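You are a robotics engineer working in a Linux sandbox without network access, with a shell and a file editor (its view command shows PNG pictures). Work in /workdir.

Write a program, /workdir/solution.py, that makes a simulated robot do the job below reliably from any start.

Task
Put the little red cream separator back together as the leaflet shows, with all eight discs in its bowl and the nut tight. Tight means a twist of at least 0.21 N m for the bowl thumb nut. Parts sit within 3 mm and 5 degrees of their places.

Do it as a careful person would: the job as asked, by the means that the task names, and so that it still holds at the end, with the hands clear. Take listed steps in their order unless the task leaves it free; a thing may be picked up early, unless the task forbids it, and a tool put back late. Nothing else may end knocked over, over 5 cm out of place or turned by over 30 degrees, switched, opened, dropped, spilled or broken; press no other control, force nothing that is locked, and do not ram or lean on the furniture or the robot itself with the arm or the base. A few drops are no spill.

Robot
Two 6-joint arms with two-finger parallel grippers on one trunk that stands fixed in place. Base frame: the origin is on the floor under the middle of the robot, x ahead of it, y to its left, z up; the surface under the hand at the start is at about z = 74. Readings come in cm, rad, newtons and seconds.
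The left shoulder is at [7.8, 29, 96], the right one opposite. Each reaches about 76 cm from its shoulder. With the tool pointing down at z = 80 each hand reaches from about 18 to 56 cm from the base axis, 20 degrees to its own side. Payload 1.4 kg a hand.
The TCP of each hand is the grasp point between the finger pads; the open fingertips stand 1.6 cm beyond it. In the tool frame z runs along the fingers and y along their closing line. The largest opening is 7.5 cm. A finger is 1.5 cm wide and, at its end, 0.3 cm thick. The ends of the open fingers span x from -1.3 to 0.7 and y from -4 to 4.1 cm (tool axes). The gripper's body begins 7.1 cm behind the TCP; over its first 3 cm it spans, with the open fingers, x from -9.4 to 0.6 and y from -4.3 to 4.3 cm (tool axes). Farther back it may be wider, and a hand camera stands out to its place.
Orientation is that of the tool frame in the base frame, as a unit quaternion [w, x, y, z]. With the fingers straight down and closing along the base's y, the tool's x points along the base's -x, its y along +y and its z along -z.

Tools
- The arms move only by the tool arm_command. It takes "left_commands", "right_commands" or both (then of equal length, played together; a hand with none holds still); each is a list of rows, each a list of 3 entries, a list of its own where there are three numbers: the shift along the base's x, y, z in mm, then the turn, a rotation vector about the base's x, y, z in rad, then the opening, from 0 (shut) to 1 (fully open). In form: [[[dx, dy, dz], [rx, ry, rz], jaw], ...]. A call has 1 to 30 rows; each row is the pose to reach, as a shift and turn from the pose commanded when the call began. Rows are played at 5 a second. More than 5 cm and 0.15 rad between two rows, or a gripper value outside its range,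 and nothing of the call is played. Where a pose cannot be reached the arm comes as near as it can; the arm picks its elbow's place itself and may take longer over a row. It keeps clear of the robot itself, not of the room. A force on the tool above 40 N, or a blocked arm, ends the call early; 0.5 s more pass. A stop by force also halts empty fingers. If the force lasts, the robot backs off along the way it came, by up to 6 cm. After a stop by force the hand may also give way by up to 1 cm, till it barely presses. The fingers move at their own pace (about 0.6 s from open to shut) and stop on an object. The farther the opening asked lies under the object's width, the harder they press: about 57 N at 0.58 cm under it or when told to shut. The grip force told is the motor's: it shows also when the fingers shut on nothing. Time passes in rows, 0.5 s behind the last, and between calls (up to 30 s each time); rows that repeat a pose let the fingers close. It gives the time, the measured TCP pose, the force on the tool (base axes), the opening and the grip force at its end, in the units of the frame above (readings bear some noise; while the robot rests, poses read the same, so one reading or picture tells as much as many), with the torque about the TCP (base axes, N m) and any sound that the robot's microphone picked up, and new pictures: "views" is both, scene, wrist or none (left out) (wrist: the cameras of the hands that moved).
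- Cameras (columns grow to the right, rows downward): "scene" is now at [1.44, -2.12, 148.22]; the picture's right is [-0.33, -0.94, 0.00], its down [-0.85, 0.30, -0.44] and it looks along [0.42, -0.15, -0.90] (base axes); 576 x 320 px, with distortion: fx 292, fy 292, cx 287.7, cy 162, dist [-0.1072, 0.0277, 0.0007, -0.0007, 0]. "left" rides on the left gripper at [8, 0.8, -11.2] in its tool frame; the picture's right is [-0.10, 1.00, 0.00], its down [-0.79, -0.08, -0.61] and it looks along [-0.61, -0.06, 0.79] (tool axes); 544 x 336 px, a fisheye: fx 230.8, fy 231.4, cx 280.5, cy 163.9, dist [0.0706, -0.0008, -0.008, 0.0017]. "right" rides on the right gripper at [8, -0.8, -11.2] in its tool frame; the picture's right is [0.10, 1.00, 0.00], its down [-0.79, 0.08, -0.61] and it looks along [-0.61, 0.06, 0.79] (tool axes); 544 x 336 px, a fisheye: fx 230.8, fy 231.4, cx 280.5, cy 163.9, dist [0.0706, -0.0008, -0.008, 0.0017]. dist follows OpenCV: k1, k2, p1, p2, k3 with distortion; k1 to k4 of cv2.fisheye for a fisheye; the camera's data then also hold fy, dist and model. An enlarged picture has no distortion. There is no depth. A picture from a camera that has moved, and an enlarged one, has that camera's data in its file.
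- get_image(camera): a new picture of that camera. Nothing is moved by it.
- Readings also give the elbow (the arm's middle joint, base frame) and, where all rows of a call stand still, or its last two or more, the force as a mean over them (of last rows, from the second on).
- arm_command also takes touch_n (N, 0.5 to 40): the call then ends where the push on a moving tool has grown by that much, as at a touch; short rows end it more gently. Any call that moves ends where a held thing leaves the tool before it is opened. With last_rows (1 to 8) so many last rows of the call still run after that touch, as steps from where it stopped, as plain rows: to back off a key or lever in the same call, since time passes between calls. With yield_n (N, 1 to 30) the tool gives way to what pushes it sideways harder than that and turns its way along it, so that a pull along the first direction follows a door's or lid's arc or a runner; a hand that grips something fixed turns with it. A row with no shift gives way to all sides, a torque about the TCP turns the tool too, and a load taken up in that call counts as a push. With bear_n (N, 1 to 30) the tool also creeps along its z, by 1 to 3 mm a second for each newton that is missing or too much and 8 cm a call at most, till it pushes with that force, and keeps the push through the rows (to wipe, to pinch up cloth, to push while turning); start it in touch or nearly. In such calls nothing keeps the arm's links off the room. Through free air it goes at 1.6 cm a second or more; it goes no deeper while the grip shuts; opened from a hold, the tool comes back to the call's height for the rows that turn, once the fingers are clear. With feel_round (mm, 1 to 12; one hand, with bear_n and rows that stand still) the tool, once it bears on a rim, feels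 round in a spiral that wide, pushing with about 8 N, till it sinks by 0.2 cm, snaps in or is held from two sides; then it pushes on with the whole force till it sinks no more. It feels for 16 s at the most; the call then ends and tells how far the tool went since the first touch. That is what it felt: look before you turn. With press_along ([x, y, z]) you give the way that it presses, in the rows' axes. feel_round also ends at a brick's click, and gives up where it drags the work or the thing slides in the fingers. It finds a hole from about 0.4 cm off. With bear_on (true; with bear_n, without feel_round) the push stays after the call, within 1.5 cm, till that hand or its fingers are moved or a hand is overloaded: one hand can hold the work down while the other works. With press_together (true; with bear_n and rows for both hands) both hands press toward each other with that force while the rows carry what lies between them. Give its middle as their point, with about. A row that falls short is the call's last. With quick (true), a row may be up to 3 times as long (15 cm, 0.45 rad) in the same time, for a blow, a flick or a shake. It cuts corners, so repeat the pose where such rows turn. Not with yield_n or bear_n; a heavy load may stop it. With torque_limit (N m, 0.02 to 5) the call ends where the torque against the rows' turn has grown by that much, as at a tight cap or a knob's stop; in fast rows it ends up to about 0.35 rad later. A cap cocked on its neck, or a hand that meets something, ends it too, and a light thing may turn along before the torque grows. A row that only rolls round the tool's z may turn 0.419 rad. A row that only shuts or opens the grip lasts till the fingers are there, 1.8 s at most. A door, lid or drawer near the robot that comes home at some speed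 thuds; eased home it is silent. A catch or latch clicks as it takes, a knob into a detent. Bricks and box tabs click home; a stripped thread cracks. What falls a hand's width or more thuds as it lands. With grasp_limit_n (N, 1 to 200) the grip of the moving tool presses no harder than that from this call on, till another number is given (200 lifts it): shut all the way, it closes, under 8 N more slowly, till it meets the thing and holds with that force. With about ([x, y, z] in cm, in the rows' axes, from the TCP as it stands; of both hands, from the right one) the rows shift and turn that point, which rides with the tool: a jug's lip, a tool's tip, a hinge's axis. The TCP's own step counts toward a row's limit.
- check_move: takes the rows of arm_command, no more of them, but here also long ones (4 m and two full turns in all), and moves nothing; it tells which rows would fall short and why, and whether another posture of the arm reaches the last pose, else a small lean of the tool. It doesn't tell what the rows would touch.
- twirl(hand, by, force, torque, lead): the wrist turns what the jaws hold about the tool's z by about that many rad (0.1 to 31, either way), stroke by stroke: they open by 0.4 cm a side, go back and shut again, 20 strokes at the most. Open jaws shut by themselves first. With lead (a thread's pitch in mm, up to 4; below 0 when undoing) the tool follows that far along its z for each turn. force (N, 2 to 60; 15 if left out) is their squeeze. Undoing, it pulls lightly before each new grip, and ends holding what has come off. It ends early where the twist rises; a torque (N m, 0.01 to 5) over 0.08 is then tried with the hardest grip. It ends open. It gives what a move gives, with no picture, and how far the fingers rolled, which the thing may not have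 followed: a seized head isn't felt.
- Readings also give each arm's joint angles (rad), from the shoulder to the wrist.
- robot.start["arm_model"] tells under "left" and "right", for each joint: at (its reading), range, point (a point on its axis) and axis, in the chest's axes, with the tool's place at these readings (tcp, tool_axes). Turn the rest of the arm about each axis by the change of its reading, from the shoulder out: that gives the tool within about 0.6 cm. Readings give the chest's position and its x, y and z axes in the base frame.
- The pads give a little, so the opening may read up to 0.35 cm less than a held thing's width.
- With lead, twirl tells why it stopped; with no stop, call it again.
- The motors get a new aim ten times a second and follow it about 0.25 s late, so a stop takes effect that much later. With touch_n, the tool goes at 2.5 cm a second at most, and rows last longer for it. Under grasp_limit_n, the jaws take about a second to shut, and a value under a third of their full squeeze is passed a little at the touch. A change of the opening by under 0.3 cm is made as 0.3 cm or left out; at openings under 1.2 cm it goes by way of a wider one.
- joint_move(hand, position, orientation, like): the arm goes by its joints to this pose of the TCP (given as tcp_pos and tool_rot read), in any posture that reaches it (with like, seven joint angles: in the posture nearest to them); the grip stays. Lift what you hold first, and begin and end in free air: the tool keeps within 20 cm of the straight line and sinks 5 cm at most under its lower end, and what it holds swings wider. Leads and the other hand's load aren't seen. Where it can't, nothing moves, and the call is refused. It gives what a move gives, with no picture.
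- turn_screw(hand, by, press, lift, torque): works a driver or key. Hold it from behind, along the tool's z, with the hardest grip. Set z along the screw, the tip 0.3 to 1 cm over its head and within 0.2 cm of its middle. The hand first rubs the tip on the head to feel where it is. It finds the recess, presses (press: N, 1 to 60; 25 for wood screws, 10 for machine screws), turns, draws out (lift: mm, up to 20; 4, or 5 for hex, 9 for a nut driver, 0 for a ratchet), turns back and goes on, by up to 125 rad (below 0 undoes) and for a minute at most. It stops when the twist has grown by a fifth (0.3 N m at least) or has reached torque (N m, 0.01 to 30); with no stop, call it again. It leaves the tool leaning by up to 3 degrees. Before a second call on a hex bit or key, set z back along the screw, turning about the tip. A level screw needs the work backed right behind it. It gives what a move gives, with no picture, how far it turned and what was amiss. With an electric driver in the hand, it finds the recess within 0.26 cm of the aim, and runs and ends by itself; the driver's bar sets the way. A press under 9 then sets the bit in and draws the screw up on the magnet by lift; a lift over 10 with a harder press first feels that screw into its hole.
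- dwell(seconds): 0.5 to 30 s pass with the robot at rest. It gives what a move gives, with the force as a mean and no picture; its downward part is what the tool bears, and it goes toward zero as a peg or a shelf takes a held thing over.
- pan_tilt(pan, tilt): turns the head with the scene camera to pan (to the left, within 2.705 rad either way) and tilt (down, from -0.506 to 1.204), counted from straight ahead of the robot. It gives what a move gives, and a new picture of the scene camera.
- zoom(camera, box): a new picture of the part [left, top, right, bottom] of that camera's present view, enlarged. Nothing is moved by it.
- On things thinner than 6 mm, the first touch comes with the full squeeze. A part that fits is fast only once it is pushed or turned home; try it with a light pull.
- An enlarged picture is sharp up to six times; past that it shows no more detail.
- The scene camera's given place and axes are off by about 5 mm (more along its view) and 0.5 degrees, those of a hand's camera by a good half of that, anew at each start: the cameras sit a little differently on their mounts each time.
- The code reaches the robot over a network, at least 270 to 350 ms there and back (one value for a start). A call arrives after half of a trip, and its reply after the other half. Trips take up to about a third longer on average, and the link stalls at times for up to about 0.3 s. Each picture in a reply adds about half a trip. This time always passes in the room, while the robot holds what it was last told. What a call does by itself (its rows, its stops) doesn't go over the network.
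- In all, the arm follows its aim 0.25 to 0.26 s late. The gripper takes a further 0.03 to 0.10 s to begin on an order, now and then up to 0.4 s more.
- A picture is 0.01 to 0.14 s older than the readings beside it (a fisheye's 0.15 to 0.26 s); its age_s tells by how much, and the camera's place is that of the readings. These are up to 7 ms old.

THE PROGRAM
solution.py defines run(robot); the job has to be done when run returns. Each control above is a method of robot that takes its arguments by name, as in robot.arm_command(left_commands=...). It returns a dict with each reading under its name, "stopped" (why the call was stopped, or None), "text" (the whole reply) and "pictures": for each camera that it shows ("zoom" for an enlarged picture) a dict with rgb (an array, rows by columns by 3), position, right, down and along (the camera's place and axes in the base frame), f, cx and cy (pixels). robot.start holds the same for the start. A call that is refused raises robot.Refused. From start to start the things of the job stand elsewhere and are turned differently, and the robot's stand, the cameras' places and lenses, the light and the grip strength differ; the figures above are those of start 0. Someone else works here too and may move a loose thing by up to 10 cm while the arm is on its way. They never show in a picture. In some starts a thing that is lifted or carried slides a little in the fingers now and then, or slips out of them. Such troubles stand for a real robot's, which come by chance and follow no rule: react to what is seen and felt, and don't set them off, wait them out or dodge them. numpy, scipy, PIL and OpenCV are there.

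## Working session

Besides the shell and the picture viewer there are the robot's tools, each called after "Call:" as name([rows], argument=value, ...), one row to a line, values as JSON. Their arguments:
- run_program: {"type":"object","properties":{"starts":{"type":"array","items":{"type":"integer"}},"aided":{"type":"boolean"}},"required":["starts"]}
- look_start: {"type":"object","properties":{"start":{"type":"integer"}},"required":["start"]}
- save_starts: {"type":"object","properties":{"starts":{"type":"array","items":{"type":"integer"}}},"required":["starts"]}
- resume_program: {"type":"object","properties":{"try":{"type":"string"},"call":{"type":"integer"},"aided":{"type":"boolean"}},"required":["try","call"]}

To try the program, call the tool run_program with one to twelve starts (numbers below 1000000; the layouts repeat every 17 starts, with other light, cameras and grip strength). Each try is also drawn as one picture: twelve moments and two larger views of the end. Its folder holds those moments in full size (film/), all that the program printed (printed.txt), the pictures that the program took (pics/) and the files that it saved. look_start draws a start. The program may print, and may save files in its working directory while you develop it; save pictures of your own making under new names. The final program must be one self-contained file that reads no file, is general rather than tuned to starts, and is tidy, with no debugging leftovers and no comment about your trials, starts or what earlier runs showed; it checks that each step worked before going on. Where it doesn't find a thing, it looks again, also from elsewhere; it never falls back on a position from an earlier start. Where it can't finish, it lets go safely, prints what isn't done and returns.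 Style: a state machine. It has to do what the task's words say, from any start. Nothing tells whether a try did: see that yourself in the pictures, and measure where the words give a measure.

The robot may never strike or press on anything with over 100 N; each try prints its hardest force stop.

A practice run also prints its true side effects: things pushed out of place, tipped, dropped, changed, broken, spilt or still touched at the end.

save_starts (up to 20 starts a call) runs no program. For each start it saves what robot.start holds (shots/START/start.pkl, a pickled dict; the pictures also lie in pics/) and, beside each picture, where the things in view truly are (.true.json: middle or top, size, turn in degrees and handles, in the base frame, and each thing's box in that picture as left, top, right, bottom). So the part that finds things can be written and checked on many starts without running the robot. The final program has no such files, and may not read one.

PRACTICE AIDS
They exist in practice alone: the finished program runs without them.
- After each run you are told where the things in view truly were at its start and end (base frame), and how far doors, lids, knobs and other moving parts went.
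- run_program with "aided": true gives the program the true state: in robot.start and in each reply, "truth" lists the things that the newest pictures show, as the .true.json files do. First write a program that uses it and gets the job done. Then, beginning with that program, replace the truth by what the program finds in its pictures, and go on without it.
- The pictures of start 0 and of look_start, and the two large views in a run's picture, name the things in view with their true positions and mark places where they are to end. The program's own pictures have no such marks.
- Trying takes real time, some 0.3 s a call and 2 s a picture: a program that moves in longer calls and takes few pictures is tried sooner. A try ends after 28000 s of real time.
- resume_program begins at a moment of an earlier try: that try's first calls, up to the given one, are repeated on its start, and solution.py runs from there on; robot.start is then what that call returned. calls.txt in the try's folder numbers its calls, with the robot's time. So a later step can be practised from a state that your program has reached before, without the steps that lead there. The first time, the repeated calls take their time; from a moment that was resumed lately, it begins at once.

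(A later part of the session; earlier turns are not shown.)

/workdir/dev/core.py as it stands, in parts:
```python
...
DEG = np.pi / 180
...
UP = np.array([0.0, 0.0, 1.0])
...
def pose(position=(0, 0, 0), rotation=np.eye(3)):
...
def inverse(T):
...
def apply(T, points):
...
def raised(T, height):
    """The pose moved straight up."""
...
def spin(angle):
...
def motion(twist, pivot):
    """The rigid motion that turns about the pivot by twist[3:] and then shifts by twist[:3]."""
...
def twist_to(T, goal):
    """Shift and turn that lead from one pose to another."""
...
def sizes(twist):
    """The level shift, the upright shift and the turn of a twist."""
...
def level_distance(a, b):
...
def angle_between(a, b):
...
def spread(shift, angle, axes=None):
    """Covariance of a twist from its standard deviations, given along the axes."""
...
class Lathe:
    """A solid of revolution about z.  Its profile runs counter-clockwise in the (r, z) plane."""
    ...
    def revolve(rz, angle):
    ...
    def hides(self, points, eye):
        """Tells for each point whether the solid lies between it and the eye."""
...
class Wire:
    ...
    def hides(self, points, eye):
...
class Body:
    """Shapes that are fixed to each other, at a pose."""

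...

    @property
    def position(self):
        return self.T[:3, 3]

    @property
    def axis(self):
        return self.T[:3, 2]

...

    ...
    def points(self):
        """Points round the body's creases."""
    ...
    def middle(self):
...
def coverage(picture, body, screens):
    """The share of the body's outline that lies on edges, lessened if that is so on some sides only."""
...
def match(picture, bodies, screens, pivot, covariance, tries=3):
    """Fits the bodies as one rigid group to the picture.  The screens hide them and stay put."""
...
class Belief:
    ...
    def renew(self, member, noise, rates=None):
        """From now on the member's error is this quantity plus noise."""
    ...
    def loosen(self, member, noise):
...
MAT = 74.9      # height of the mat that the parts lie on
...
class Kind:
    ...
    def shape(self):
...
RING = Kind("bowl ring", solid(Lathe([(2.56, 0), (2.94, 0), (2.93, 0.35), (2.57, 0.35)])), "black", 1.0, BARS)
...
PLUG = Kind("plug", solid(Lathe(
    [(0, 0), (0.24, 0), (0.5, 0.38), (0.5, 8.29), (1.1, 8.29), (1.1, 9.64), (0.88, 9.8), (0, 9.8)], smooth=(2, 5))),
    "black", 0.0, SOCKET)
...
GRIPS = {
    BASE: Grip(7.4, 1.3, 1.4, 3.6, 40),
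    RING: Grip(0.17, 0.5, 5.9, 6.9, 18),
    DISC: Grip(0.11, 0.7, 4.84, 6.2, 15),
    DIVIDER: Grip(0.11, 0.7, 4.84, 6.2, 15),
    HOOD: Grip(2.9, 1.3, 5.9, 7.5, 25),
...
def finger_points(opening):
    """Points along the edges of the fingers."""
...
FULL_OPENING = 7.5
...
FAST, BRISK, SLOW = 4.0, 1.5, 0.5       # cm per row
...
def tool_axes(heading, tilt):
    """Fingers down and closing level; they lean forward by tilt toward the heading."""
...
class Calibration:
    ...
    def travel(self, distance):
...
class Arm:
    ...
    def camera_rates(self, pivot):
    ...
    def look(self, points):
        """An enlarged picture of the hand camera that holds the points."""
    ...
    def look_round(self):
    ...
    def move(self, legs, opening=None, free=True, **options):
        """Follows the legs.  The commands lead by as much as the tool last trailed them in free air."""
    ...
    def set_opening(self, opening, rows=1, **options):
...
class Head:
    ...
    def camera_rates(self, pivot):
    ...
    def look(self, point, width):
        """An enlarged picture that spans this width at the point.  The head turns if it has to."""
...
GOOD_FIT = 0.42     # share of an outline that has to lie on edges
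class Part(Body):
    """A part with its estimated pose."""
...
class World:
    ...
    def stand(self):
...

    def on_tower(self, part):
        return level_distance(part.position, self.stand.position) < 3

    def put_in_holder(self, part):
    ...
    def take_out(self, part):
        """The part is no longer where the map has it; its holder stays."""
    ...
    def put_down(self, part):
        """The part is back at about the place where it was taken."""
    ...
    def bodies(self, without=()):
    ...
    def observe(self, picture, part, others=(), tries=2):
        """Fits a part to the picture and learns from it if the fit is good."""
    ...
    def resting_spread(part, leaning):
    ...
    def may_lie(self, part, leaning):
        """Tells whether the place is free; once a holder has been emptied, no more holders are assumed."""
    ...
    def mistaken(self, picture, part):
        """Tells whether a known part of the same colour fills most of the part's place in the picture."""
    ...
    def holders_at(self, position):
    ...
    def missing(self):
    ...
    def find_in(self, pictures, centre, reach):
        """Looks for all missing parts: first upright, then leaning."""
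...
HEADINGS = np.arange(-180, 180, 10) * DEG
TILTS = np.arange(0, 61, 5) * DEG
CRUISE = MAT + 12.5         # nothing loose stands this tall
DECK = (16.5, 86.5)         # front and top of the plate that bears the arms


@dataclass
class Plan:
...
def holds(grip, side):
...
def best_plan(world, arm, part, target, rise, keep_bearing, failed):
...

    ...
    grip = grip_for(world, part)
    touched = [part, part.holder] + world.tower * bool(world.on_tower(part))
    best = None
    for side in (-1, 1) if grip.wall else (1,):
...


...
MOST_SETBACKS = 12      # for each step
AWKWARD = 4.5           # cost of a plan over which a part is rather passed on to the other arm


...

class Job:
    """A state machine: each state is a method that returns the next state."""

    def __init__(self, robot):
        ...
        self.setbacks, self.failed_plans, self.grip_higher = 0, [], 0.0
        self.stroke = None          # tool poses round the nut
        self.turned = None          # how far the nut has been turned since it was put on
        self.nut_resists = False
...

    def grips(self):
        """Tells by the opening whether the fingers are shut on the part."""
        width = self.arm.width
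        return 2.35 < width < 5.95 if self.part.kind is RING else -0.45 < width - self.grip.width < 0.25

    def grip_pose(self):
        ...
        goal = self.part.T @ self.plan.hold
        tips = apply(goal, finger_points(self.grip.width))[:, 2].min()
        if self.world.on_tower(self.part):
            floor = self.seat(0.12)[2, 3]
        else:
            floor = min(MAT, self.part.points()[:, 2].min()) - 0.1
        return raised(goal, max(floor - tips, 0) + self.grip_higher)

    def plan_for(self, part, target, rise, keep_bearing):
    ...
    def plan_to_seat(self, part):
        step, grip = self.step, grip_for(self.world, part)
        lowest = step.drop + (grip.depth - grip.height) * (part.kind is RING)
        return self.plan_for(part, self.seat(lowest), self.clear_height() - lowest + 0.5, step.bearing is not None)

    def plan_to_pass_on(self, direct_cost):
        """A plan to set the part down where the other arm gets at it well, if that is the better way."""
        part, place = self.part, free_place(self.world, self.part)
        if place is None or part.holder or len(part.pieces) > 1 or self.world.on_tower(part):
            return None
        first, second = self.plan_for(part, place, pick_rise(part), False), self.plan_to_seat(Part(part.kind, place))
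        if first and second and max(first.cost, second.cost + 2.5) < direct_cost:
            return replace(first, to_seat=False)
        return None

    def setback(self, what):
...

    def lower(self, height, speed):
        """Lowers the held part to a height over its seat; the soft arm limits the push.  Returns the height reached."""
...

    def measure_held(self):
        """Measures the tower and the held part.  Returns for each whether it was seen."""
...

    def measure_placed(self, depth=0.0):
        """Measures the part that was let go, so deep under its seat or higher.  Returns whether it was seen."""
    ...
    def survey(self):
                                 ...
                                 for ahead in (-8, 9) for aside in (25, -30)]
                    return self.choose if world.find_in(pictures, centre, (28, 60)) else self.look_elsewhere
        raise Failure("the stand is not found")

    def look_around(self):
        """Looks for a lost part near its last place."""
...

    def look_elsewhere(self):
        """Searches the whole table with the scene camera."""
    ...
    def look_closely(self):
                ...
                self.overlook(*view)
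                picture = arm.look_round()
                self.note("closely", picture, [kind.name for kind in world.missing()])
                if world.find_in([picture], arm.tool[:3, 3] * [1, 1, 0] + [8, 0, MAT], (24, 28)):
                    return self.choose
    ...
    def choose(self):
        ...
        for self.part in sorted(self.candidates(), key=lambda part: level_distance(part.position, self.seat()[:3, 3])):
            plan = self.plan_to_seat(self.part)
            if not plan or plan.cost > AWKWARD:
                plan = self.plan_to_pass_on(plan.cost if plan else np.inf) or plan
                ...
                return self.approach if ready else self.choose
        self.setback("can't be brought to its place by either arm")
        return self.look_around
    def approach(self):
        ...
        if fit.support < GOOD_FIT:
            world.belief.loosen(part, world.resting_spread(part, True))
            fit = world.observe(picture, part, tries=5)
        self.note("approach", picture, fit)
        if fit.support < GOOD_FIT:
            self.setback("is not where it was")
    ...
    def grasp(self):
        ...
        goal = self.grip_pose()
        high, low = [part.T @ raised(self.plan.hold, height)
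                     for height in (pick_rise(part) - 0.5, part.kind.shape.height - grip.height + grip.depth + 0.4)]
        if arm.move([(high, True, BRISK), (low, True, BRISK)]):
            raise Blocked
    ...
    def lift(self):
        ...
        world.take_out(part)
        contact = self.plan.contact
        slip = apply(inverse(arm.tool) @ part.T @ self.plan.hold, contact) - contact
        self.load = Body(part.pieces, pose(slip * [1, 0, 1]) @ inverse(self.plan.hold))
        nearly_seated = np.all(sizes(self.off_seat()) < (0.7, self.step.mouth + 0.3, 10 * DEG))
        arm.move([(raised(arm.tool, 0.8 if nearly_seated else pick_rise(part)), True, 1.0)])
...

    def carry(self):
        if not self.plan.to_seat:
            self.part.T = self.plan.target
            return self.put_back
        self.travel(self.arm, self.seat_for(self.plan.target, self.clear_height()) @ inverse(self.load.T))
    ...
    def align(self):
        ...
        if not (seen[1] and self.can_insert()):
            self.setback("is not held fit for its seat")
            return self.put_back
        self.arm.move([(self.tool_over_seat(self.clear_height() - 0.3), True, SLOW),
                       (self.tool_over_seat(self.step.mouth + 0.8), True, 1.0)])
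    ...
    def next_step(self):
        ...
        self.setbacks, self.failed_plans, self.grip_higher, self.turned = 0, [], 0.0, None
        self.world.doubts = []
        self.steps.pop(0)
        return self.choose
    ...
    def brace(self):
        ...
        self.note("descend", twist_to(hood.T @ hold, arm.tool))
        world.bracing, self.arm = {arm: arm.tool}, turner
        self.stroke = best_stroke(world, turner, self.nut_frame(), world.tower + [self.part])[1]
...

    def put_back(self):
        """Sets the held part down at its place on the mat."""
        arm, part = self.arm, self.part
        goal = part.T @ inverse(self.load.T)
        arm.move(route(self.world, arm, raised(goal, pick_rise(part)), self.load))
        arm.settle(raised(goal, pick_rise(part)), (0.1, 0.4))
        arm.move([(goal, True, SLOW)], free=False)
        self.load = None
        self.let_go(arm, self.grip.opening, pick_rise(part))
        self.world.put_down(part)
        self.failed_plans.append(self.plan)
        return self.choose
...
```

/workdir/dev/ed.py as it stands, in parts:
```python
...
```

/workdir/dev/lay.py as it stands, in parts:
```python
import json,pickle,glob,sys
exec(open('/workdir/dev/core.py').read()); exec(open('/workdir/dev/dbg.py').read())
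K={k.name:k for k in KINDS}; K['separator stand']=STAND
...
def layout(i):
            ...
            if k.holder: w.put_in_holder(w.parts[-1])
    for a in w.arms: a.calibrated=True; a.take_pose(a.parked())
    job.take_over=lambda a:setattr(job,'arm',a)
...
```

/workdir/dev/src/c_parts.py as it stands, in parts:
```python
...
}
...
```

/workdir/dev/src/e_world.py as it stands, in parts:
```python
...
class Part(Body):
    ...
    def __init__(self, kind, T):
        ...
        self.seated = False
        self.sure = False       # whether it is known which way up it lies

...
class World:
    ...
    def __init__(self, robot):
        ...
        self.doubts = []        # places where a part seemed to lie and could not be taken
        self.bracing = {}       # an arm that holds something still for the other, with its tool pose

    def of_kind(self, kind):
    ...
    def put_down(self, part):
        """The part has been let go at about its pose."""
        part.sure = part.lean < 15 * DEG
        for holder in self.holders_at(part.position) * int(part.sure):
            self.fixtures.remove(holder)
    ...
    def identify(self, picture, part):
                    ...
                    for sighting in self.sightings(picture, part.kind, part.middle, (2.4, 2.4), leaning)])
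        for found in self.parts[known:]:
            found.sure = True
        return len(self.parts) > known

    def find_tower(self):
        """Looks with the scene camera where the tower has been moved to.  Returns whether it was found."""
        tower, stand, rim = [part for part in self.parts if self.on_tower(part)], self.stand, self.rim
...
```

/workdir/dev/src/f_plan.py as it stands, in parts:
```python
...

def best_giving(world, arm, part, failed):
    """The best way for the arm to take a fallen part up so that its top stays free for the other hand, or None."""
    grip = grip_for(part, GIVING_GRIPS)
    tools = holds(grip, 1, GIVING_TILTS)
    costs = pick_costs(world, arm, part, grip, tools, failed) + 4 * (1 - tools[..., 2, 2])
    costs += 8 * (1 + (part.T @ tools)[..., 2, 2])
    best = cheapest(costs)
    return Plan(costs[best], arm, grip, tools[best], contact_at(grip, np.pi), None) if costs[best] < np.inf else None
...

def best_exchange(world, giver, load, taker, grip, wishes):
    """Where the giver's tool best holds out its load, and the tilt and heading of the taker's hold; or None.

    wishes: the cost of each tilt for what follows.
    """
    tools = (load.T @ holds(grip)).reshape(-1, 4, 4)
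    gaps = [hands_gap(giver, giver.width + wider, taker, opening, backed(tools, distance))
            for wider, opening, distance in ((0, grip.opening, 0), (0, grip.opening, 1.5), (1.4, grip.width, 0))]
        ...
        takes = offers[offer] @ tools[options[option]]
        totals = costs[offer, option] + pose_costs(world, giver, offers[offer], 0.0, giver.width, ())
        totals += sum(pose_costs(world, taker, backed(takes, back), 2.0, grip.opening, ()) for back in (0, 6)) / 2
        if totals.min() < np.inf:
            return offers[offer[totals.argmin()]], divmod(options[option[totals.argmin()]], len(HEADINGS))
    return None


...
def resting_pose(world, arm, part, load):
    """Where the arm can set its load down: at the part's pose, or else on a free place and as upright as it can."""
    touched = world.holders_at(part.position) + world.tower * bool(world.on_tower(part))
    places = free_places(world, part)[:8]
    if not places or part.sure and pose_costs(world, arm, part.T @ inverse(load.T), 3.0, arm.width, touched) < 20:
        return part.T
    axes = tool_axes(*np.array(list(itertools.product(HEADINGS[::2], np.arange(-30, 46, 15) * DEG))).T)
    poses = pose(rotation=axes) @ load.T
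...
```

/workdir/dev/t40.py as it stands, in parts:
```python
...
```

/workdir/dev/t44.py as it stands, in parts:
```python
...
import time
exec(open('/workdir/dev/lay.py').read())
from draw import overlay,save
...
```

```bash
cd /workdir; cat > /tmp/e1.py <<'EOF'
exec(open('/workdir/dev/ed.py').read())
# ---- c
sub('c','''    @property
    def turns(self):''','''    @property
    def tumbles(self):
        """Whether it may come to lie on its side or upside down."""
        return self.most_lean > 30

    @property
    def turns(self):''')
# ---- e
sub('e','''        self.bracing = {}       # an arm that holds something still for the other, with its tool pose
''','''        self.bracing = {}       # an arm that holds something still for the other, with its tool pose and opening

    def other_arm(self, arm):
        return self.arms[arm is self.arms[0]]
''')
sub('e','''        part.sure = part.lean < 15 * DEG
        for holder in self.holders_at(part.position) * int(part.sure):''','''        for holder in self.holders_at(part.position) * part.sure:''')
sub('e','''        for found in self.parts[known:]:
            found.sure = True
        return len(self.parts) > known
''','''        for found in self.parts[known:]:
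            found.sure = True
        if len(self.parts) == known:
            self.doubts.append(part.middle)
        return len(self.parts) > known
''')
sub('e','''    def on_tower(self, part):
        return level_distance(part.position, self.stand.position) < 3
''','''    def on_tower(self, part):
        return bool(level_distance(part.position, self.stand.position) < 3)
''')
# ---- f
sub('f','world.tower * bool(world.on_tower(part))\n    picks','world.tower * world.on_tower(part)\n    picks')
sub('f','''def best_giving(world, arm, part, failed):
    """The best way for the arm to take a fallen part up so that its top stays free for the other hand, or None."""
    grip = grip_for(part, GIVING_GRIPS)
    tools = holds(grip, 1, GIVING_TILTS)
    costs = pick_costs(world, arm, part, grip, tools, failed) + 4 * (1 - tools[..., 2, 2])
    costs += 8 * (1 + (part.T @ tools)[..., 2, 2])
''','''def seat_costs(world, arm, kind, target, rise):
    """How awkward it is for the arm to bring a part down to the target with each of the usual holds."""
    grip = GRIPS[kind]
    return pose_costs(world, arm, target @ holds(grip), rise, grip.opening, world.tower) + tilt_costs(grip, TILTS)


def best_giving(world, arm, part, target, rise, failed):
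    """The best way for the arm to take a fallen part up so that its top stays free for the other hand, or None."""
    grip = grip_for(part, GIVING_GRIPS)
    tools = holds(grip, 1, GIVING_TILTS)
    costs = pick_costs(world, arm, part, grip, tools, failed) + 4 * (1 - tools[..., 2, 2])
    costs += 8 * (1 + (part.T @ tools)[..., 2, 2])
    costs += min(seat_costs(world, world.other_arm(arm), part.kind, target, rise).min(), DETOUR)
''')
sub('f','''def best_exchange(world, giver, load, taker, grip, wishes):
    """Where the giver's tool best holds out its load, and the tilt and heading of the taker's hold; or None.

    wishes: the cost of each tilt for what follows.
    """
    tools = (load.T @ holds(grip)).reshape(-1, 4, 4)
''','''def best_exchange(world, giver, load, kind, target, rise):
    """Where the giver's tool best holds out its load, and the other arm's plan to take that to the target; or None."""
    taker, grip = world.other_arm(giver), GRIPS[kind]
    puts = seat_costs(world, taker, kind, target, rise)
    wishes = np.minimum(puts.min(1), DETOUR + (TILTS / (15 * DEG)) ** 2)[:, None]
    tools = (load.T @ holds(grip)).reshape(-1, 4, 4)
''')
sub('f','''        totals = costs[offer, option] + pose_costs(world, giver, offers[offer], 0.0, giver.width, ())
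        totals += sum(pose_costs(world, taker, backed(takes, back), 2.0, grip.opening, ()) for back in (0, 6)) / 2
        if totals.min() < np.inf:
            return offers[offer[totals.argmin()]], divmod(options[option[totals.argmin()]], len(HEADINGS))
    return None
''','''        totals = costs[offer, option] + sum(pose_costs(world, arm, backed(poses, back), 2.0, FULL_OPENING, ()) / 2
                                            for arm, poses in ((giver, offers[offer]), (taker, takes))
                                            for back in (0, STAND_OFF))
        if totals.min() < np.inf:
            tilt, heading = divmod(options[option[totals.argmin()]], len(HEADINGS))
            plan = Plan(puts[tilt].min(), taker, grip, holds(grip)[tilt, heading], contact_at(grip, TILTS[tilt]),
                        target @ spin(HEADINGS[puts[tilt].argmin()] - HEADINGS[heading]))
            return offers[offer[totals.argmin()]], plan
    return None


def best_view(world, part, attempt):
    """The arm and the tool pose from which it best looks at the part, however that lies; or None."""
    tilts = TILTS[:10:3]
    height = 2 * np.hypot(part.kind.shape.radius, part.kind.shape.height / 2) + 3 - (part.middle[2] - MAT)
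    tools = np.array([backed(pose(part.middle, tool_axes(HEADINGS, tilt)), max(height, 6) / np.cos(tilt))
                      for tilt in tilts])
    best = np.inf, None
    for arm in world.arms:
        costs = pose_costs(world, arm, tools, 2.0, FULL_OPENING, [part]) + (tilts[:, None] / (20 * DEG)) ** 2
        costs += 1.5 * np.cos(3 * HEADINGS + 2 * attempt)       # from another side each time
        for body in world.bodies([part]):
            costs += 10 * body.hides((tools @ arm.mount)[..., :3, 3].reshape(-1, 3), part.middle + UP).reshape(costs.shape)
        best = min(best, (costs.min(), (arm, tools[cheapest(costs)])), key=lambda option: option[0])
    return best[1]
''')
sub('f','''DECK = (16.5, 86.5)         # front and top of the plate that bears the arms
''','''DECK = (16.5, 86.5)         # front and top of the plate that bears the arms
DETOUR = 6.0                # cost of setting a part down on its way, for the other arm
STAND_OFF = 6.0             # from which the hands come together to pass a part
''')
sub('f','''    """Where the arm can set its load down: at the part's pose, or else on a free place and as upright as it can."""
    touched = world.holders_at(part.position) + world.tower * bool(world.on_tower(part))
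    places = free_places(world, part)[:8]
    if not places or part.sure and pose_costs(world, arm, part.T @ inverse(load.T), 3.0, arm.width, touched) < 20:
        return part.T
''','''    """Where the arm can set its load down as upright as may be: on a free place, or else where the part has been."""
    places = free_places(world, part)[:8]
    if not places:
        return part.T
''')
# ---- g
sub('g','''AWKWARD = 4.5           # cost of a plan over which a part is rather passed on to the other arm
''','''AWKWARD = 4.5           # cost of a plan over which a part is rather set down for the other arm
HOPELESS = 25.0         # and over which a fallen part is rather turned over between the hands
''')
sub('g','''        self.stroke = None          # tool poses round the nut
''','''        self.lost_at = None         # where a lost part was last known to be
        self.stroke = None          # tool poses round the nut
''')
sub('g','''    def grips(self):
        """Tells by the opening whether the fingers are shut on the part."""
        width = self.arm.width
        return 2.35 < width < 5.95 if self.part.kind is RING else -0.45 < width - self.grip.width < 0.25
''','''    def grips(self, plan=None):
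        """Tells by the opening whether the fingers are shut on the part."""
        plan = plan or self.plan
        width = plan.arm.width
        return 2.35 < width < 5.95 if self.part.kind is RING else -0.45 < width - plan.grip.width < 0.25
''')
sub('g','''        tips = apply(goal, finger_points(self.grip.width))[:, 2].min()
        if self.world.on_tower(self.part):
            floor = self.seat(0.12)[2, 3]
        else:
            floor = min(MAT, self.part.points()[:, 2].min()) - 0.1
        return raised(goal, max(floor - tips, 0) + self.grip_higher)
''','''        floor = self.seat(0.12)[2, 3] if self.world.on_tower(self.part) else floor_under(self.part) - 0.1
        return raised(goal, max(floor - lowest_tip(goal, self.grip.width), 0) + self.grip_higher)

    def delivery(self, grip):
        """The pose to which the hand brings the part of this step, and how far it comes down to that."""
        lowest = self.step.drop + (grip.depth - grip.height) * (self.step.kind is RING)
        return self.seat(lowest), self.clear_height() - lowest + 0.5
''')
sub('g','''        step, grip = self.step, grip_for(self.world, part)
        lowest = step.drop + (grip.depth - grip.height) * (part.kind is RING)
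        return self.plan_for(part, self.seat(lowest), self.clear_height() - lowest + 0.5, step.bearing is not None)
''','''        return self.plan_for(part, *self.delivery(grip_for(part)), self.step.bearing is not None)
''')
sub('g','''        part, place = self.part, free_place(self.world, self.part)
        if place is None or part.holder or len(part.pieces) > 1 or self.world.on_tower(part):
            return None
        first, second = self.plan_for(part, place, pick_rise(part), False), self.plan_to_seat(Part(part.kind, place))
        if first and second and max(first.cost, second.cost + 2.5) < direct_cost:
            return replace(first, to_seat=False)
        return None
''','''        part, places = self.part, free_places(self.world, self.part)
        if not places or part.holder or part.kind is PLUG or len(part.pieces) > 1 or self.world.on_tower(part):
            return None
        moved = Part(part.kind, pose(places[0]))
        first, second = self.plan_for(part, moved.T, pick_rise(moved), False), self.plan_to_seat(moved)
        if first and second and max(first.cost, second.cost + 2.5) < direct_cost:
            return replace(first, to_seat=False)
        return None

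    def plan_to_give(self):
        """A plan to pick a fallen part up and hold it out to the other hand, or None."""
        plans = [best_giving(self.world, arm, self.part, *self.delivery(GRIPS[self.part.kind]), self.failed_plans)
                 for arm in self.world.arms]
        return min(filter(None, plans), key=lambda plan: plan.cost, default=None)
''')
sub('g','''    def lower(self, height, speed):''','''    def look_at(self, part):
        """A close picture of the part's place from the hand that best gets there, or None."""
        view = best_view(self.world, part, self.setbacks)
        if not view:
            return None
        arm, tool = view
        self.take_over(arm)
        self.travel(arm, tool, opening=FULL_OPENING)
        reach = part.kind.shape.radius + 3.5
        return arm.look(np.vstack([part.points(), part.middle + Lathe.revolve((reach, 0), HEADINGS)]))

    def receive(self, plan):
        """The other hand comes and grips the part that is held out.  Returns the part in its tool frame, or None."""
        world, taker, part = self.world, plan.arm, Part(self.part.kind, self.held.T)
        world.belief.renew(part, spread(0.3, 3 * DEG), self.arm.camera_rates(part.position))
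        self.travel(taker, backed(part.T @ plan.hold, STAND_OFF), opening=plan.grip.opening)
        for back in (3.0, 0.0):
            picture = taker.look(part.points())
            fit = world.observe(picture, part, tries=5)
            self.note("receive", picture, fit)
            if fit.support < GOOD_FIT:
                return None
            for _ in range(2):
                if taker.move([(backed(part.T @ plan.hold, back), True, SLOW)]):
                    return None
        self.note("at grip", twist_to(part.T @ plan.hold, taker.tool))
        taker.set_opening(0, 2, grasp_limit_n=plan.grip.force)
        self.note("closed", taker.width)
        return load_of(part, plan) if self.grips(plan) else None

    def lower(self, height, speed):''')
sub('g','''class Job:''','''def load_of(part, plan):
    """The part in the frame of the tool that has just gripped it."""
    slip = apply(inverse(plan.arm.tool) @ part.T @ plan.hold, plan.contact) - plan.contact
    return Body(part.pieces, pose(slip * [1, 0, 1]) @ inverse(plan.hold))


class Job:''')
a=open('/workdir/dev/src/g_job.py').read()
old=a[a.index('    def measure_held(self):'):a.index('    def measure_placed(')]
sub('g',old,'''    def measure_load(self, picture):
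        """Measures how the part sits in the fingers; it may have swung round between them.  Returns if it was seen."""
        arm, held = self.arm, self.held
        pivot, screens = apply(arm.tool, self.plan.contact), self.world.screens(picture, [held])

        def fitted(angle, scale):
            body = Body(held.pieces, motion(np.r_[0, 0, 0, angle * arm.tool[:3, 1]], pivot) @ held.T)
            prior = spread(np.array([0.2, 0.04, 0.2]) * scale, np.array([1, 3, 1]) * scale * DEG, arm.tool[:3, :3])
            fit = match(picture, [body], screens, pivot, prior, tries=3)
            return fit, Body(held.pieces, motion(fit.twist, pivot) @ body.T)

        fit, body = fitted(0, 1)
        if fit.support < 0.5:
            swings = np.arange(-90, 91, 15) * DEG if self.part.kind.tumbles else [0]
            options = [(fit, body)] + [fitted(angle, 3) for angle in swings]
            fit, body = max(options, key=lambda option: option[0].support > GOOD_FIT
                            and coverage(picture, option[1], screens) - 0.05 * sizes(twist_to(held.T, option[1].T))[2])
        if fit.support > GOOD_FIT:
            self.load.T = inverse(arm.tool) @ body.T
        self.note("measure", picture, fit, twist_to(held.T, body.T))
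        return fit.support > GOOD_FIT

    def measure_held(self):
        """Measures the tower and the held part.  Returns for each whether it was seen."""
        if not self.grips():
            raise Slipped
        picture, tower_seen = self.measure_tower(self.held)
        return tower_seen, self.measure_load(picture)

''')
sub('g','''                    return self.choose if world.find_in(pictures, centre, (28, 60)) else self.look_elsewhere
''','''                    complete = world.find_in(pictures, centre, (28, 60))
                    for part in world.parts:
                        part.sure = part.lean < 15 * DEG
                    return self.choose if complete else self.look_elsewhere
''')
a=open('/workdir/dev/src/g_job.py').read()
old=a[a.index('    def look_around(self):'):a.index('    def look_elsewhere(')]
sub('g',old,'''    def inspect(self):
        """Looks from close by which way up the part lies."""
        picture = self.look_at(self.part)
        found = picture and self.world.identify(picture, self.part)
        self.note("inspect", picture, found, *[(part.middle, part.lean / DEG) for part in self.world.parts[-1:]])
        if not found:
            self.setback("is not where it seemed to be")
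        return self.choose if found else self.look_around

    def look_around(self):
        """Looks for a lost part near its last place, with the scene camera and then from close by."""
        world, kind = self.world, self.part.kind
        if self.part in world.parts:
            world.take_out(self.part)
            world.doubts.append(self.part.middle)
        if self.part.sure or self.lost_at is None:
            self.lost_at = self.part.middle * [1, 1, 0] + UP * MAT
        self.turned = None
        self.park(self.arm)
        picture = world.head.look(self.lost_at, 50)
        found = world.find_in([picture], self.lost_at, (14, 14))
        self.note("around", picture, found, *[(part.middle, part.lean / DEG) for part in world.parts[-1:]])
        if not found and kind.tumbles:
            picture = self.look_at(Part(kind, pose(self.lost_at)))
            found = picture and world.find_in([picture], self.lost_at, (8, 8))
            self.note("near", picture, found, *[(part.middle, part.lean / DEG) for part in world.parts[-1:]])
        return self.choose if found else self.look_elsewhere

''')
sub('g','''                picture = arm.look_round()
                self.note("closely", picture, [kind.name for kind in world.missing()])
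                if world.find_in([picture], arm.tool''','''                pictures = [arm.look_round(), arm.enlarged((172, 100), 100), arm.enlarged((372, 100), 100)]
                self.note("closely", pictures[0], [kind.name for kind in world.missing()])
                if world.find_in(pictures, arm.tool''')
a=open('/workdir/dev/src/g_job.py').read()
old=a[a.index('            plan = self.plan_to_seat(self.part)\n'):a.index('        self.setback("can\'t be brought')]
sub('g',old,'''            if self.part.kind.tumbles and not self.part.sure:
                return self.inspect
            plan = self.plan_to_seat(self.part)
            if not plan or plan.cost > AWKWARD:
                plan = self.plan_to_pass_on(plan.cost if plan else np.inf) or plan
            if self.part.lean > 50 * DEG and (not plan or plan.cost > HOPELESS):
                plan = self.plan_to_give() or plan
            if plan:
                self.plan = plan
                needed = self.world.arms if plan.target is None else [plan.arm]
                unready = [arm for arm in needed if not arm.calibrated]
                self.take_over(unready[0] if unready else plan.arm)
                return self.choose if unready else self.approach
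''')
sub('g','''        high, low = [part.T @ raised(self.plan.hold, height)
                     for height in (pick_rise(part) - 0.5, part.kind.shape.height - grip.height + grip.depth + 0.4)]
''','''        high, low = [pose((part.axis if grip.wall else UP) * height) @ part.T @ self.plan.hold
                     for height in (pick_rise(part) - 0.5, over_grip(part, grip) + grip.depth + 0.4)]
''')
sub('g','''        world.belief.loosen(part, world.resting_spread(part, True))
        return self.verify if world.on_tower(part) else self.choose
''','''        world.belief.loosen(part, world.resting_spread(part, True))
        part.sure = world.on_tower(part)
        return self.verify if world.on_tower(part) else self.choose
''')
sub('g','''        contact = self.plan.contact
        slip = apply(inverse(arm.tool) @ part.T @ self.plan.hold, contact) - contact
        self.load = Body(part.pieces, pose(slip * [1, 0, 1]) @ inverse(self.plan.hold))
''','''        self.load = load_of(part, self.plan)
''')
sub('g','''    def carry(self):
        if not self.plan.to_seat:
            self.part.T = self.plan.target
''','''    def hand_over(self):
        """The hand holds a fallen part out, and the other hand takes it the right way up."""
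        world, giver, opening = self.world, self.arm, self.grip.opening
        seen = self.measure_load(giver.look(self.held.points()))
        exchange = seen and best_exchange(world, giver, self.load, self.part.kind, *self.delivery(GRIPS[self.part.kind]))
        if not exchange:
            self.setback("can't be turned over")
            return self.put_back
        offer, plan = exchange
        self.note("offer", offer[:3, 3], offer[:3, 2], plan.cost, angle_between(plan.hold[:3, 2], -UP) / DEG)
        self.travel(giver, offer)
        world.bracing, load = {giver: (giver.tool, giver.width)}, None
        with contextlib.suppress(Blocked, Slipped, self.robot.Refused):
            load = self.receive(plan)
        if load:
            self.arm, self.plan, self.load = plan.arm, plan, load
        leaver, world.bracing = world.other_arm(self.arm), {self.arm: (self.arm.tool, self.arm.width)}
        try:
            leaver.set_opening(max(opening, plan.grip.opening), 2)
            leaver.move([(backed(leaver.tool, STAND_OFF), True, 1.0)])
            self.park(leaver)
        finally:
            world.bracing = {}
        if not load:
            self.setback("can't be passed from hand to hand")
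        return self.carry if load and plan.cost < np.inf else self.put_back

    def carry(self):
        if self.plan.target is None:
            return self.hand_over
        if not self.plan.to_seat:
            self.part.T = self.plan.target
''')
sub('g','''            self.setback("is not held fit for its seat")
''','''            self.setback("is not held fit for its seat")
            self.part.sure = seen[1]
''')
sub('g','''        self.world.doubts = []
        self.steps.pop(0)''','''        self.world.doubts, self.lost_at = [], None
        self.steps.pop(0)''')
sub('g','world.bracing, self.arm = {arm: arm.tool}, turner','world.bracing, self.arm = {arm: (arm.tool, arm.width)}, turner')
a=open('/workdir/dev/src/g_job.py').read()
old=a[a.index('    def put_back(self):'):a.index('        arm.move(route(self.world, arm, raised(goal, pick_rise(part)), self.load))')]
sub('g',old,'''    def put_back(self):
        """Sets the held part down at its place or, if it can't rest there as it is held, on a free one."""
        world, arm, part = self.world, self.arm, self.part
        touched = world.holders_at(part.position) + world.tower * world.on_tower(part)
        if not (part.sure and part.lean < 15 * DEG
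                and pose_costs(world, arm, part.T @ inverse(self.load.T), 3.0, arm.width, touched) < 20):
            part.T = resting_pose(world, arm, part, self.load)
            part.sure = world.on_tower(part)
        goal = part.T @ inverse(self.load.T)
        goal = raised(goal, max(floor_under(part) - 0.1 - lowest_tip(goal, arm.width), 0))
''')
sub('g','''        arm.move(route(self.world, arm, raised(goal, pick_rise(part)), self.load))''','''        arm.move(route(world, arm, raised(goal, pick_rise(part)), self.load))''')
sub('g','''        self.world.put_down(part)''','''        world.put_down(part)''')
sub('e','''        self.sure = False       # whether it is known which way up it lies''','''        self.sure = False       # whether it is known which way up it lies''')
EOF
python3 /tmp/e1.py && sed -i 's/^    for a in w.arms: a.calibrated=True; a.take_pose(a.parked())/    for p in w.parts: p.sure=True\n&/' dev/lay.py && dev/build.sh dev/dbg.py && awk 'length>120' dev/core.py; cd dev; OMP_NUM_THREADS=1 python3 t40.py > /tmp/new40.txt; cat /tmp/new40.txt
```

```text
        parts = (part for part in parts if self.may_lie(part, leaning) and not (leaning and self.mistaken(picture, part)))
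            costs += 10 * body.hides((tools @ arm.mount)[..., :3, 3].reshape(-1, 3), part.middle + UP).reshape(costs.shape)
        exchange = seen and best_exchange(world, giver, self.load, self.part.kind, *self.delivery(GRIPS[self.part.kind]))
        """Turns the nut stroke by stroke, clockwise for an angle over 0.  Returns whether it resisted with the torque."""
 0 [ 41. -10.] baL25/1 riL25/3 diL25/1 diL25/1 diL25/1 diL25/1 diL25/1 diL25/1 diL25/1 diL25/2 diL25/1 hoL30/1 nuL25/3 spR10/3 spR10/0 chR15/0 flR20/0 taR35/0 plR40/0
 1 [50. -1.] baL25/1 riL25/4 diL25/1 diL25/1 diL25/1 diL25/1 diL25/1 diL25/1 diL25/1 diL25/1 diL25/1 hoL30/1 nuL25/3 spR30/7 spR25/1 chR25/1 flR30/1 taR35/0 plR55/2
 2 [ 45. -10.] baR30/1 riL30/3 diR10/0 diR10/0 diR15/0 diR10/0 diR30/1 diR20/0 diL30/2 diL30/2 diL30/2 hoL35/2 nuL20/2 spR15/4 spR15/0 chR15/0 flR20/0 taR35/0 plR40/0
 3 [ 40. -18.] baR15/0 riR25/2 diR10/0 diR10/0 diR10/0 diR10/0 diR10/0 diR10/0 diR25/1 diR15/0 diR10/0 hoL40/3 nuR30/4 spR5/4 spR10/0 chR15/0 flR20/0 taR35/0 plR40/0
 4 [ 46. -10.] baL30/2 riL30/4 diR10/0 diR10/0 diR15/0 diR10/0 diR30/1 diR25/1 diL30/2 diL30/3 diL30/2 hoL35/2 nuL20/2 spR15/4 spR15/0 chR15/0 flR20/0 taR35/0 plR40/0
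 6 [ 46. -20.] baR15/0 riR35/4 diR10/0 diR10/0 diR10/0 diR10/0 diR15/0 diR10/0 diR25/1 diR20/0 diR15/0 hoR30/2 nuR35/6 spR10/5 spR15/0 chR15/0 flR20/0 taR35/0 plR40/0
 8 [ 40. -15.] baR10/0 riR30/3 diR10/0 diR10/0 diR10/0 diR10/0 diR15/0 diR10/0 diR30/1 diR20/1 diR10/0 hoL35/2 nuL30/5 spR10/4 spR10/0 chR10/0 flR20/0 taR35/0 plR40/0
 9 [ 41. -20.] baR10/0 riR25/2 diR10/0 diR10/0 diR10/0 diR10/0 diR10/0 diR10/0 diR20/0 diR15/0 diR10/0 hoR40/4 nuR30/4 spR10/3 spR10/0 chR10/0 flR20/0 taR35/0 plR40/0
13 [45. -5.] baL25/1 riL25/3 diL25/1 diL25/1 diL25/1 diL25/1 diL25/1 diL25/1 diL25/1 diL25/1 diL25/1 hoL25/1 nuL25/3 spR20/4 spR15/1 chR20/0 flR20/0 taR35/0 plR45/0
14 [ 51. -15.] baR25/1 riL45/12 diR15/0 diR15/0 diR15/0 diR15/0 diR30/1 diR20/0 diR45/5 diR35/2 diR30/1 hoL30/2 nuL30/4 spR15/6 spR20/1 chR20/0 flR25/0 taR35/0 plR45/0
16 [51. -5.] baL35/2 riL35/6 diR20/1 diR20/1 diR30/2 diR25/1 diL35/2 diL35/2 diL35/2 diL35/2 diL35/2 hoL35/2 nuL15/2 spR25/6 spR25/1 chR25/1 flR30/0 taR35/0 plR50/1
```

```bash
cd /workdir; cat > /tmp/e2.py <<'EOF'
exec(open('/workdir/dev/ed.py').read())
sub('e','''        self.sure = False       # whether it is known which way up it lies
''','''        self.sure = not kind.tumbles        # whether it is known which way up it lies

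    def doubt(self):
        self.sure = not self.kind.tumbles
''')
sub('e','''        parts = (part for part in parts if self.may_lie(part, leaning) and not (leaning and self.mistaken(picture, part)))
''','''        parts = (part for part in parts
                 if self.may_lie(part, leaning) and not (leaning and self.mistaken(picture, part)))
''')
sub('f','''        for body in world.bodies([part]):
            costs += 10 * body.hides((tools @ arm.mount)[..., :3, 3].reshape(-1, 3), part.middle + UP).reshape(costs.shape)
''','''        eyes = (tools @ arm.mount)[..., :3, 3].reshape(-1, 3)
        costs += 10 * sum(body.hides(eyes, part.middle + UP) for body in world.bodies([part])).reshape(costs.shape)
''')
sub('g','''                        part.sure = part.lean < 15 * DEG''','''                        part.sure |= bool(part.lean < 15 * DEG)''')
sub('g','''            if self.part.kind.tumbles and not self.part.sure:''','''            if not (self.part.sure or self.world.on_tower(self.part)):''')
sub('g','''        part.sure = world.on_tower(part)
        return self.verify''','''        part.doubt()
        return self.verify''')
sub('g','''            part.sure = world.on_tower(part)
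''','''            part.doubt()
''')
sub('g','''            self.part.sure = seen[1]
''','''            if not seen[1]:
                self.part.doubt()
''')
sub('g','''        world, giver, opening = self.world, self.arm, self.grip.opening
        seen = self.measure_load(giver.look(self.held.points()))
        exchange = seen and best_exchange(world, giver, self.load, self.part.kind, *self.delivery(GRIPS[self.part.kind]))
''','''        world, giver, kind, opening = self.world, self.arm, self.part.kind, self.grip.opening
        seen = self.measure_load(giver.look(self.held.points()))
        exchange = seen and best_exchange(world, giver, self.load, kind, *self.delivery(GRIPS[kind]))
''')
sub('g','''"""Turns the nut stroke by stroke, clockwise for an angle over 0.  Returns whether it resisted with the torque."""''','''"""Turns the nut stroke by stroke, clockwise for an angle over 0.  Returns whether it met the torque."""''')
EOF
python3 /tmp/e2.py && dev/build.sh dev/dbg.py && awk 'length>120' dev/core.py
mkdir -p /tmp/v8; cat dev/src_v8/*.py > /tmp/v8/core.py; sed 's#/workdir/dev/core.py#/tmp/v8/core.py#' dev/lay.py > /tmp/v8/lay.py; sed 's#/workdir/dev/lay.py#/tmp/v8/lay.py#' dev/t40.py > /tmp/v8/t40.py; cd /tmp/v8; OMP_NUM_THREADS=1 python3 t40.py > /tmp/old40.txt; diff /tmp/old40.txt /tmp/new40.txt && echo same
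cd /workdir; cat dev/t44.py | head -30; grep -h "measure" runs/029_*/log.txt | grep -o "fit([0-9.]*" | cut -c5- | sort -n | awk '{a[NR]=$1} END{print NR, a[1],a[2],a[3],a[5],a[10],a[20],a[int(NR/10)],a[int(NR/2)]}'
```

```text
same
# any-pose search trial
import time
exec(open('/workdir/dev/lay.py').read())
from draw import overlay,save
import draw
def undump(d):
    if isinstance(d['rgb'],bytes): d['rgb']=cv2.imdecode(np.frombuffer(d['rgb'],np.uint8),1)
    p=Picture(dict(rgb=d['rgb'],position=d['T'][:3,3],right=d['T'][:3,0],down=d['T'][:3,1],along=d['T'][:3,2],f=d['f'][0],fy=d['f'][1],cx=d['c'][0],cy=d['c'][1],model=d['lens'],dist=d['k'])); p.source=None; return p
def truths(d):
    t=d.get('truth') or []; return sum([v if isinstance(v,list) else [v] for v in t.values()],[]) if isinstance(t,dict) else t
def case(run,n,kind):
    d=pickle.load(open(f'/workdir/runs/{run}/p{n:04d}.pkl','rb')); p=undump(d)
    f=[f for f in sorted(glob.glob(f'/workdir/runs/{run}/s*.bin')) if int(f.split('/')[-1][1:5])<n][-1]
    job=snapshot(f); w=job.world
    for b in w.fixtures+[q.holder for q in w.parts if q.holder]:
        if len(b.pieces)==1 and b.pieces[0][0].height<3.3: b.pieces=PEG
    w.doubts=[]; w.leaflet=Body(LEAFLET,w.stand.T)
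    holders=w.fixtures+[q.holder for q in w.parts if q.holder]; w.fixtures=holders; w.parts=[]
    for nme,T,h in d['parts']:
        q=Part(K[nme],T); w.parts.append(q)
        if h and w.holders_at(q.position): q.holder=w.holders_at(q.position)[0]; w.fixtures.remove(q.holder)
    tr=[x for x in truths(d) if kind.name.split()[-1] in x.get('name','') and x.get('tilt',0)>5]
    centre=np.array(tr[0]['centre'])+[.7,-.5,0] if tr else w.of_kind(kind)[0].middle if w.of_kind(kind) else job.held.middle if job.load else job.part.middle
    for q in w.of_kind(kind):
        if level_distance(q.middle,centre)<2.5 or kind.count==1: w.take_out(q)
    if d['tool'] is not None:
        job.arm=min(w.arms,key=lambda a:np.linalg.norm(inverse(d['tool'])@p.T-a.mount))
        p.source=job.arm; job.arm.width=d['width']; job.arm.take_pose(job.arm.kinematics.forward(job.arm.joints_for(d['tool'][None])[0])[0][0])
    job.centre=centre
    return d,p,job
436 0.18 0.31 0.34 0.43 0.45 0.47 0.51 0.63
```

```bash
cd /workdir; cat > dev/t49.py <<'EOF'
# measure_load on logged pictures with weak support
exec(open('/workdir/dev/t44.py').read().split("CASES=")[0])
import re,os
cases=[]
for f in sorted(glob.glob('/workdir/runs/029_*/log.txt')):
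    for l in open(f):
        m=re.match(r'\s+\[(\d+) \d+s\] measure fit\(([0-9.]+)',l)
        if m and float(m[2])<.52: cases.append((f.split('/')[-2],int(m[1]),l.strip()))
def one(c):
    run,n,l=c; d=pickle.load(open(f'/workdir/runs/{run}/p{n:04d}.pkl','rb')); p=undump(d)
    f=[f for f in sorted(glob.glob(f'/workdir/runs/{run}/s*.bin')) if int(f.split('/')[-1][1:5])<n and ('align' in f or 'aim' in f)][-1]
    job=snapshot(f); w=job.world; a=job.arm; p.source=a; a.width=d['width']
    a.calibration.true_poses=lambda q,dr:d['tool'][None]
    for q,(nm,T,h) in zip(w.parts,d['parts']): q.T=T
    LOG.clear(); job.note=lambda *x:LOG.append(fmt([y for y in x if not isinstance(y,Picture)])); t=time.process_time()
    job.measure_load(p)
    tr=truth_text(job,d['truth'],'m')
    return f'{run[4:]} {n} {job.part.kind.name[-6:]} old {l.split("measure ")[1][:9]} | {LOG[-1][8:17]} {LOG[-1].split(") ")[-1]} lean {job.held.lean/DEG:.0f}{tr} {time.process_time()-t:.0f}s'
import multiprocessing as mp
for r in mp.Pool(2).imap(one,cases): print(r,flush=True)
EOF
cd dev; OMP_NUM_THREADS=1 timeout 550 python3 t49.py
```

```text
start34 101 e disc old fit(0.50/ | fit(0.45/ [-0.01  0.06  0.03] [ 4.8  4.8 -0. ] lean 6 T[ 0.58 -0.59 -0.11] t5 y-77.0 2s
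start34 195 g disc old fit(0.48/ | fit(0.53/ [-0.09  0.1  -0.02] [ 8.1  4.1 -0. ] lean 8 T[ 0.56 -0.57 -0.07] t8 y-111.0 2s
start36 86 e disc old fit(0.49/ | fit(0.51/ [-0.07 -0.05  0.04] [-4.4 11.2  0.2] lean 12 T[ 0.78 -0.84 -0.1 ] t11 y-110.0 1s
start36 121 e disc old fit(0.51/ | fit(0.48/ [-0.01 -0.01  0.01] [ 0. -0. -0.] lean 0 T[ 0.81 -0.77 -0.1 ] t0 y-126.0 1s
start36 153 e disc old fit(0.49/ | fit(0.54/ [0.12 0.05 0.17] [3.  0.9 0.4] lean 4 T[ 0.8  -0.78 -0.06] t4 y-129.0 1s
start36 298 mb nut old fit(0.49/ | fit(0.62/ [ 0.37  0.25 -0.31] [ 1.6 -2.2  0. ] lean 3 1s
start37 74 e disc old fit(0.43/ | fit(0.53/ [0.18 0.08 0.18] [ 3.3  2.  -0.3] lean 5 T[ 0.3   0.01 -0.08] t5 y-134.0 1s
start37 76 e disc old fit(0.45/ | fit(0.52/ [ 0.    0.05 -0.03] [2.5 1.  0. ] lean 3 T[ 0.21 -0.02 -0.11] t3 y-134.0 1s
start37 231 e disc old fit(0.46/ | fit(0.47/ [ 0.38  0.17 -0.15] [-1.6  1.3  0.2] lean 1 T[-0.03 -0.16 -0.78] t179 y53.0 2s
start37 235 e disc old fit(0.47/ | fit(0.43/ [ 0.07  0.03 -0.05] [-0.3 -0.4 -0. ] lean 1 T[ 0.08 -0.07 -0.76] t176 y52.0 1s
start37 250 g disc old fit(0.50/ | fit(0.50/ [-0.04 -0.02  0.08] [-1.4  4.3  0. ] lean 4 T[ 0.34  0.06 -0.08] t4 y-107.0 0s
start37 252 g disc old fit(0.49/ | fit(0.49/ [-0.01 -0.   -0.  ] [0.1 0.4 0. ] lean 1 T[ 0.31  0.05 -0.13] t1 y-107.0 2s
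start37 267 g disc old fit(0.47/ | fit(0.47/ [-0.11 -0.05  0.03] [-0.4  0.8  0. ] lean 1 T[ 0.44  0.08 -0.28] t1 y-105.0 2s
start37 275 g disc old fit(0.51/ | fit(0.51/ [ 0.12  0.05 -0.05] [-4.5  8.   0. ] lean 1 T[ 0.32  0.06 -0.11] t0 y-104.0 2s
start37 331 g disc old fit(0.44/ | fit(0.55/ [ 0.09  0.04 -0.12] [ 0.1 -0.2  0. ] lean 0 T[ 0.29  0.02 -0.12] t0 y-102.0 2s
start37 349 g disc old fit(0.45/ | fit(0.45/ [-0.08 -0.05 -0.01] [-0.2  0.1 -0. ] lean 1 T[ 0.54  0.09 -0.34] t0 y-101.0 2s
start37 369 g disc old fit(0.45/ | fit(0.45/ [-0.04 -0.05 -0.04] [ 0.4 -0.7 -0. ] lean 1 T[ 0.52  0.09 -0.27] t0 y-101.0 2s
start37 378 g disc old fit(0.51/ | fit(0.51/ [ 0.23  0.09 -0.1 ] [-8.1 11.4  0.6] lean 0 T[ 0.34 -0.01 -0.15] t0 y-100.0 2s
start37 394 g disc old fit(0.46/ | fit(0.46/ [-0.11 -0.07  0.12] [ 0.7 -1.  -0.1] lean 1 T[ 0.51  0.12 -0.36] t0 y-99.0 1s
start38 119 e disc old fit(0.51/ | fit(0.50/ [ 0.1   0.06 -0.07] [ 0.2 -0.4  0. ] lean 1 T[ 0.28 -0.16 -0.05] t1 y-128.0 1s
start41 73 e disc old fit(0.50/ | fit(0.48/ [-0.04 -0.01  0.03] [-0.2  0.3  0. ] lean 1 T[-0.47  0.05 -0.12] t1 y-110.0 1s
start41 190 g disc old fit(0.50/ | fit(0.50/ [-0.04 -0.02  0.02] [-0.2  0.6  0. ] lean 1 T[-0.5   0.05 -0.17] t0 y-111.0 2s
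start42 74 e disc old fit(0.44/ | fit(0.58/ [-0.06 -0.05  0.1 ] [-0.6 11.   0.3] lean 10 T[-0.75 -0.71 -0.09] t10 y-126.0 1s
start42 105 e disc old fit(0.45/ | fit(0.59/ [ 0.02 -0.01  0.02] [-0.7 10.3 -0.8] lean 10 T[-0.79 -0.78 -0.08] t10 y-126.0 2s
start42 167 e disc old fit(0.49/ | fit(0.50/ [ 0.24  0.15 -0.  ] [-0.1  5.  -0.7] lean 1 T[-0.92 -0.79  0.  ] t1 y-130.0 1s
start42 220 l hood old fit(0.50/ | fit(0.49/ [-0.02 -0.01  0.04] [-0.1  0.2  0.1] lean 1 T[-0.85 -0.72 -0.01] t1 y142.0 2s
start43 104 e disc old fit(0.50/ | fit(0.57/ [0.1  0.04 0.01] [-0.5  9.2 -0.3] lean 9 T[ 0.34  1.47 -0.13] t9 y-134.0 2s
start45 224 g disc old fit(0.44/ | fit(0.55/ [-0.09  0.08 -0.01] [ 5.3 10.4  0.3] lean 11 T[ 0.36 -0.48 -0.06] t11 y-117.0 2s
start47 191 g disc old fit(0.46/ | fit(0.47/ [-0.08  0.04 -0.1 ] [ 3.9  7.9 -0. ] lean 8 T[-0.1   0.19 -0.12] t8 y-109.0 1s
start47 193 g disc old fit(0.49/ | fit(0.49/ [ 0.03 -0.02 -0.01] [0.1 0.2 0. ] lean 1 T[-0.06  0.15 -0.03] t1 y-109.0 1s
start48 87 l ring old fit(0.47/ | fit(0.48/ [-0.15  0.18 -0.04] [ 0.9  0.5 -0.1] lean 1 T[-0.22  0.08 -0.01] t1 y-65.0 3s
start48 177 e disc old fit(0.34/ | fit(0.56/ [-0.02 -0.01  0.05] [-5.6 10.5 -0.1] lean 12 T[-0.07  0.16 -0.12] t11 y-108.0 2s
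start48 275 e disc old fit(0.18/ | fit(0.60/ [ 0.3   0.12 -0.05] [-9.3 38.5 -1. ] lean 39 T[-0.23  0.03 -0.06] t39 y-117.0 1s
start48 277 e disc old fit(0.31/ | fit(0.59/ [ 0.27  0.11 -0.05] [-9.6 38.3 -1.7] lean 40 T[-0.25  0.08 -0.08] t39 y-117.0 2s
start50 68 e disc old fit(0.47/ | fit(0.46/ [-0.08 -0.04  0.15] [-5.1  7.  -0.1] lean 9 T[ 1.03  0.59 -0.13] t8 y-100.0 1s
start50 83 e disc old fit(0.51/ | fit(0.48/ [0.06 0.04 0.03] [-2.6  5.6 -0. ] lean 6 T[0.89 0.53 0.02] t6 y-111.0 1s
start50 99 e disc old fit(0.51/ | fit(0.50/ [-0.11 -0.08  0.09] [-1.7  2.6 -0. ] lean 3 T[ 1.1   0.58 -0.1 ] t3 y-110.0 1s
start50 135 e disc old fit(0.46/ | fit(0.53/ [ 0.13 -0.09 -0.15] [2.4 7.9 0.2] lean 7 T[0.87 0.66 0.01] t7 y-109.0 1s
start50 154 e disc old fit(0.51/ | fit(0.51/ [ 0.09 -0.04 -0.04] [2.2 5.3 0.1] lean 5 T[ 0.94  0.55 -0.05] t6 y-110.0 0s
start50 173 e disc old fit(0.51/ | fit(0.51/ [ 0.09 -0.06 -0.06] [ 4.2  5.9 -0.1] lean 8 T[0.95 0.57 0.02] t8 y-131.0 0s
start50 194 e disc old fit(0.44/ | fit(0.44/ [ 0.16 -0.08 -0.08] [10.1 12.2 -0.5] lean 15 T[0.87 0.6  0.03] t16 y-132.0 1s
start50 197 e disc old fit(0.41/ | fit(0.41/ [-0.    0.    0.01] [-0.  -0.1  0. ] lean 0 T[ 0.87  0.6  -0.07] t1 y-132.0 1s
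start50 214 g disc old fit(0.46/ | fit(0.47/ [ 0.11 -0.07 -0.07] [3.2 9.9 0. ] lean 10 T[ 0.87  0.64 -0.05] t10 y-109.0 1s
```

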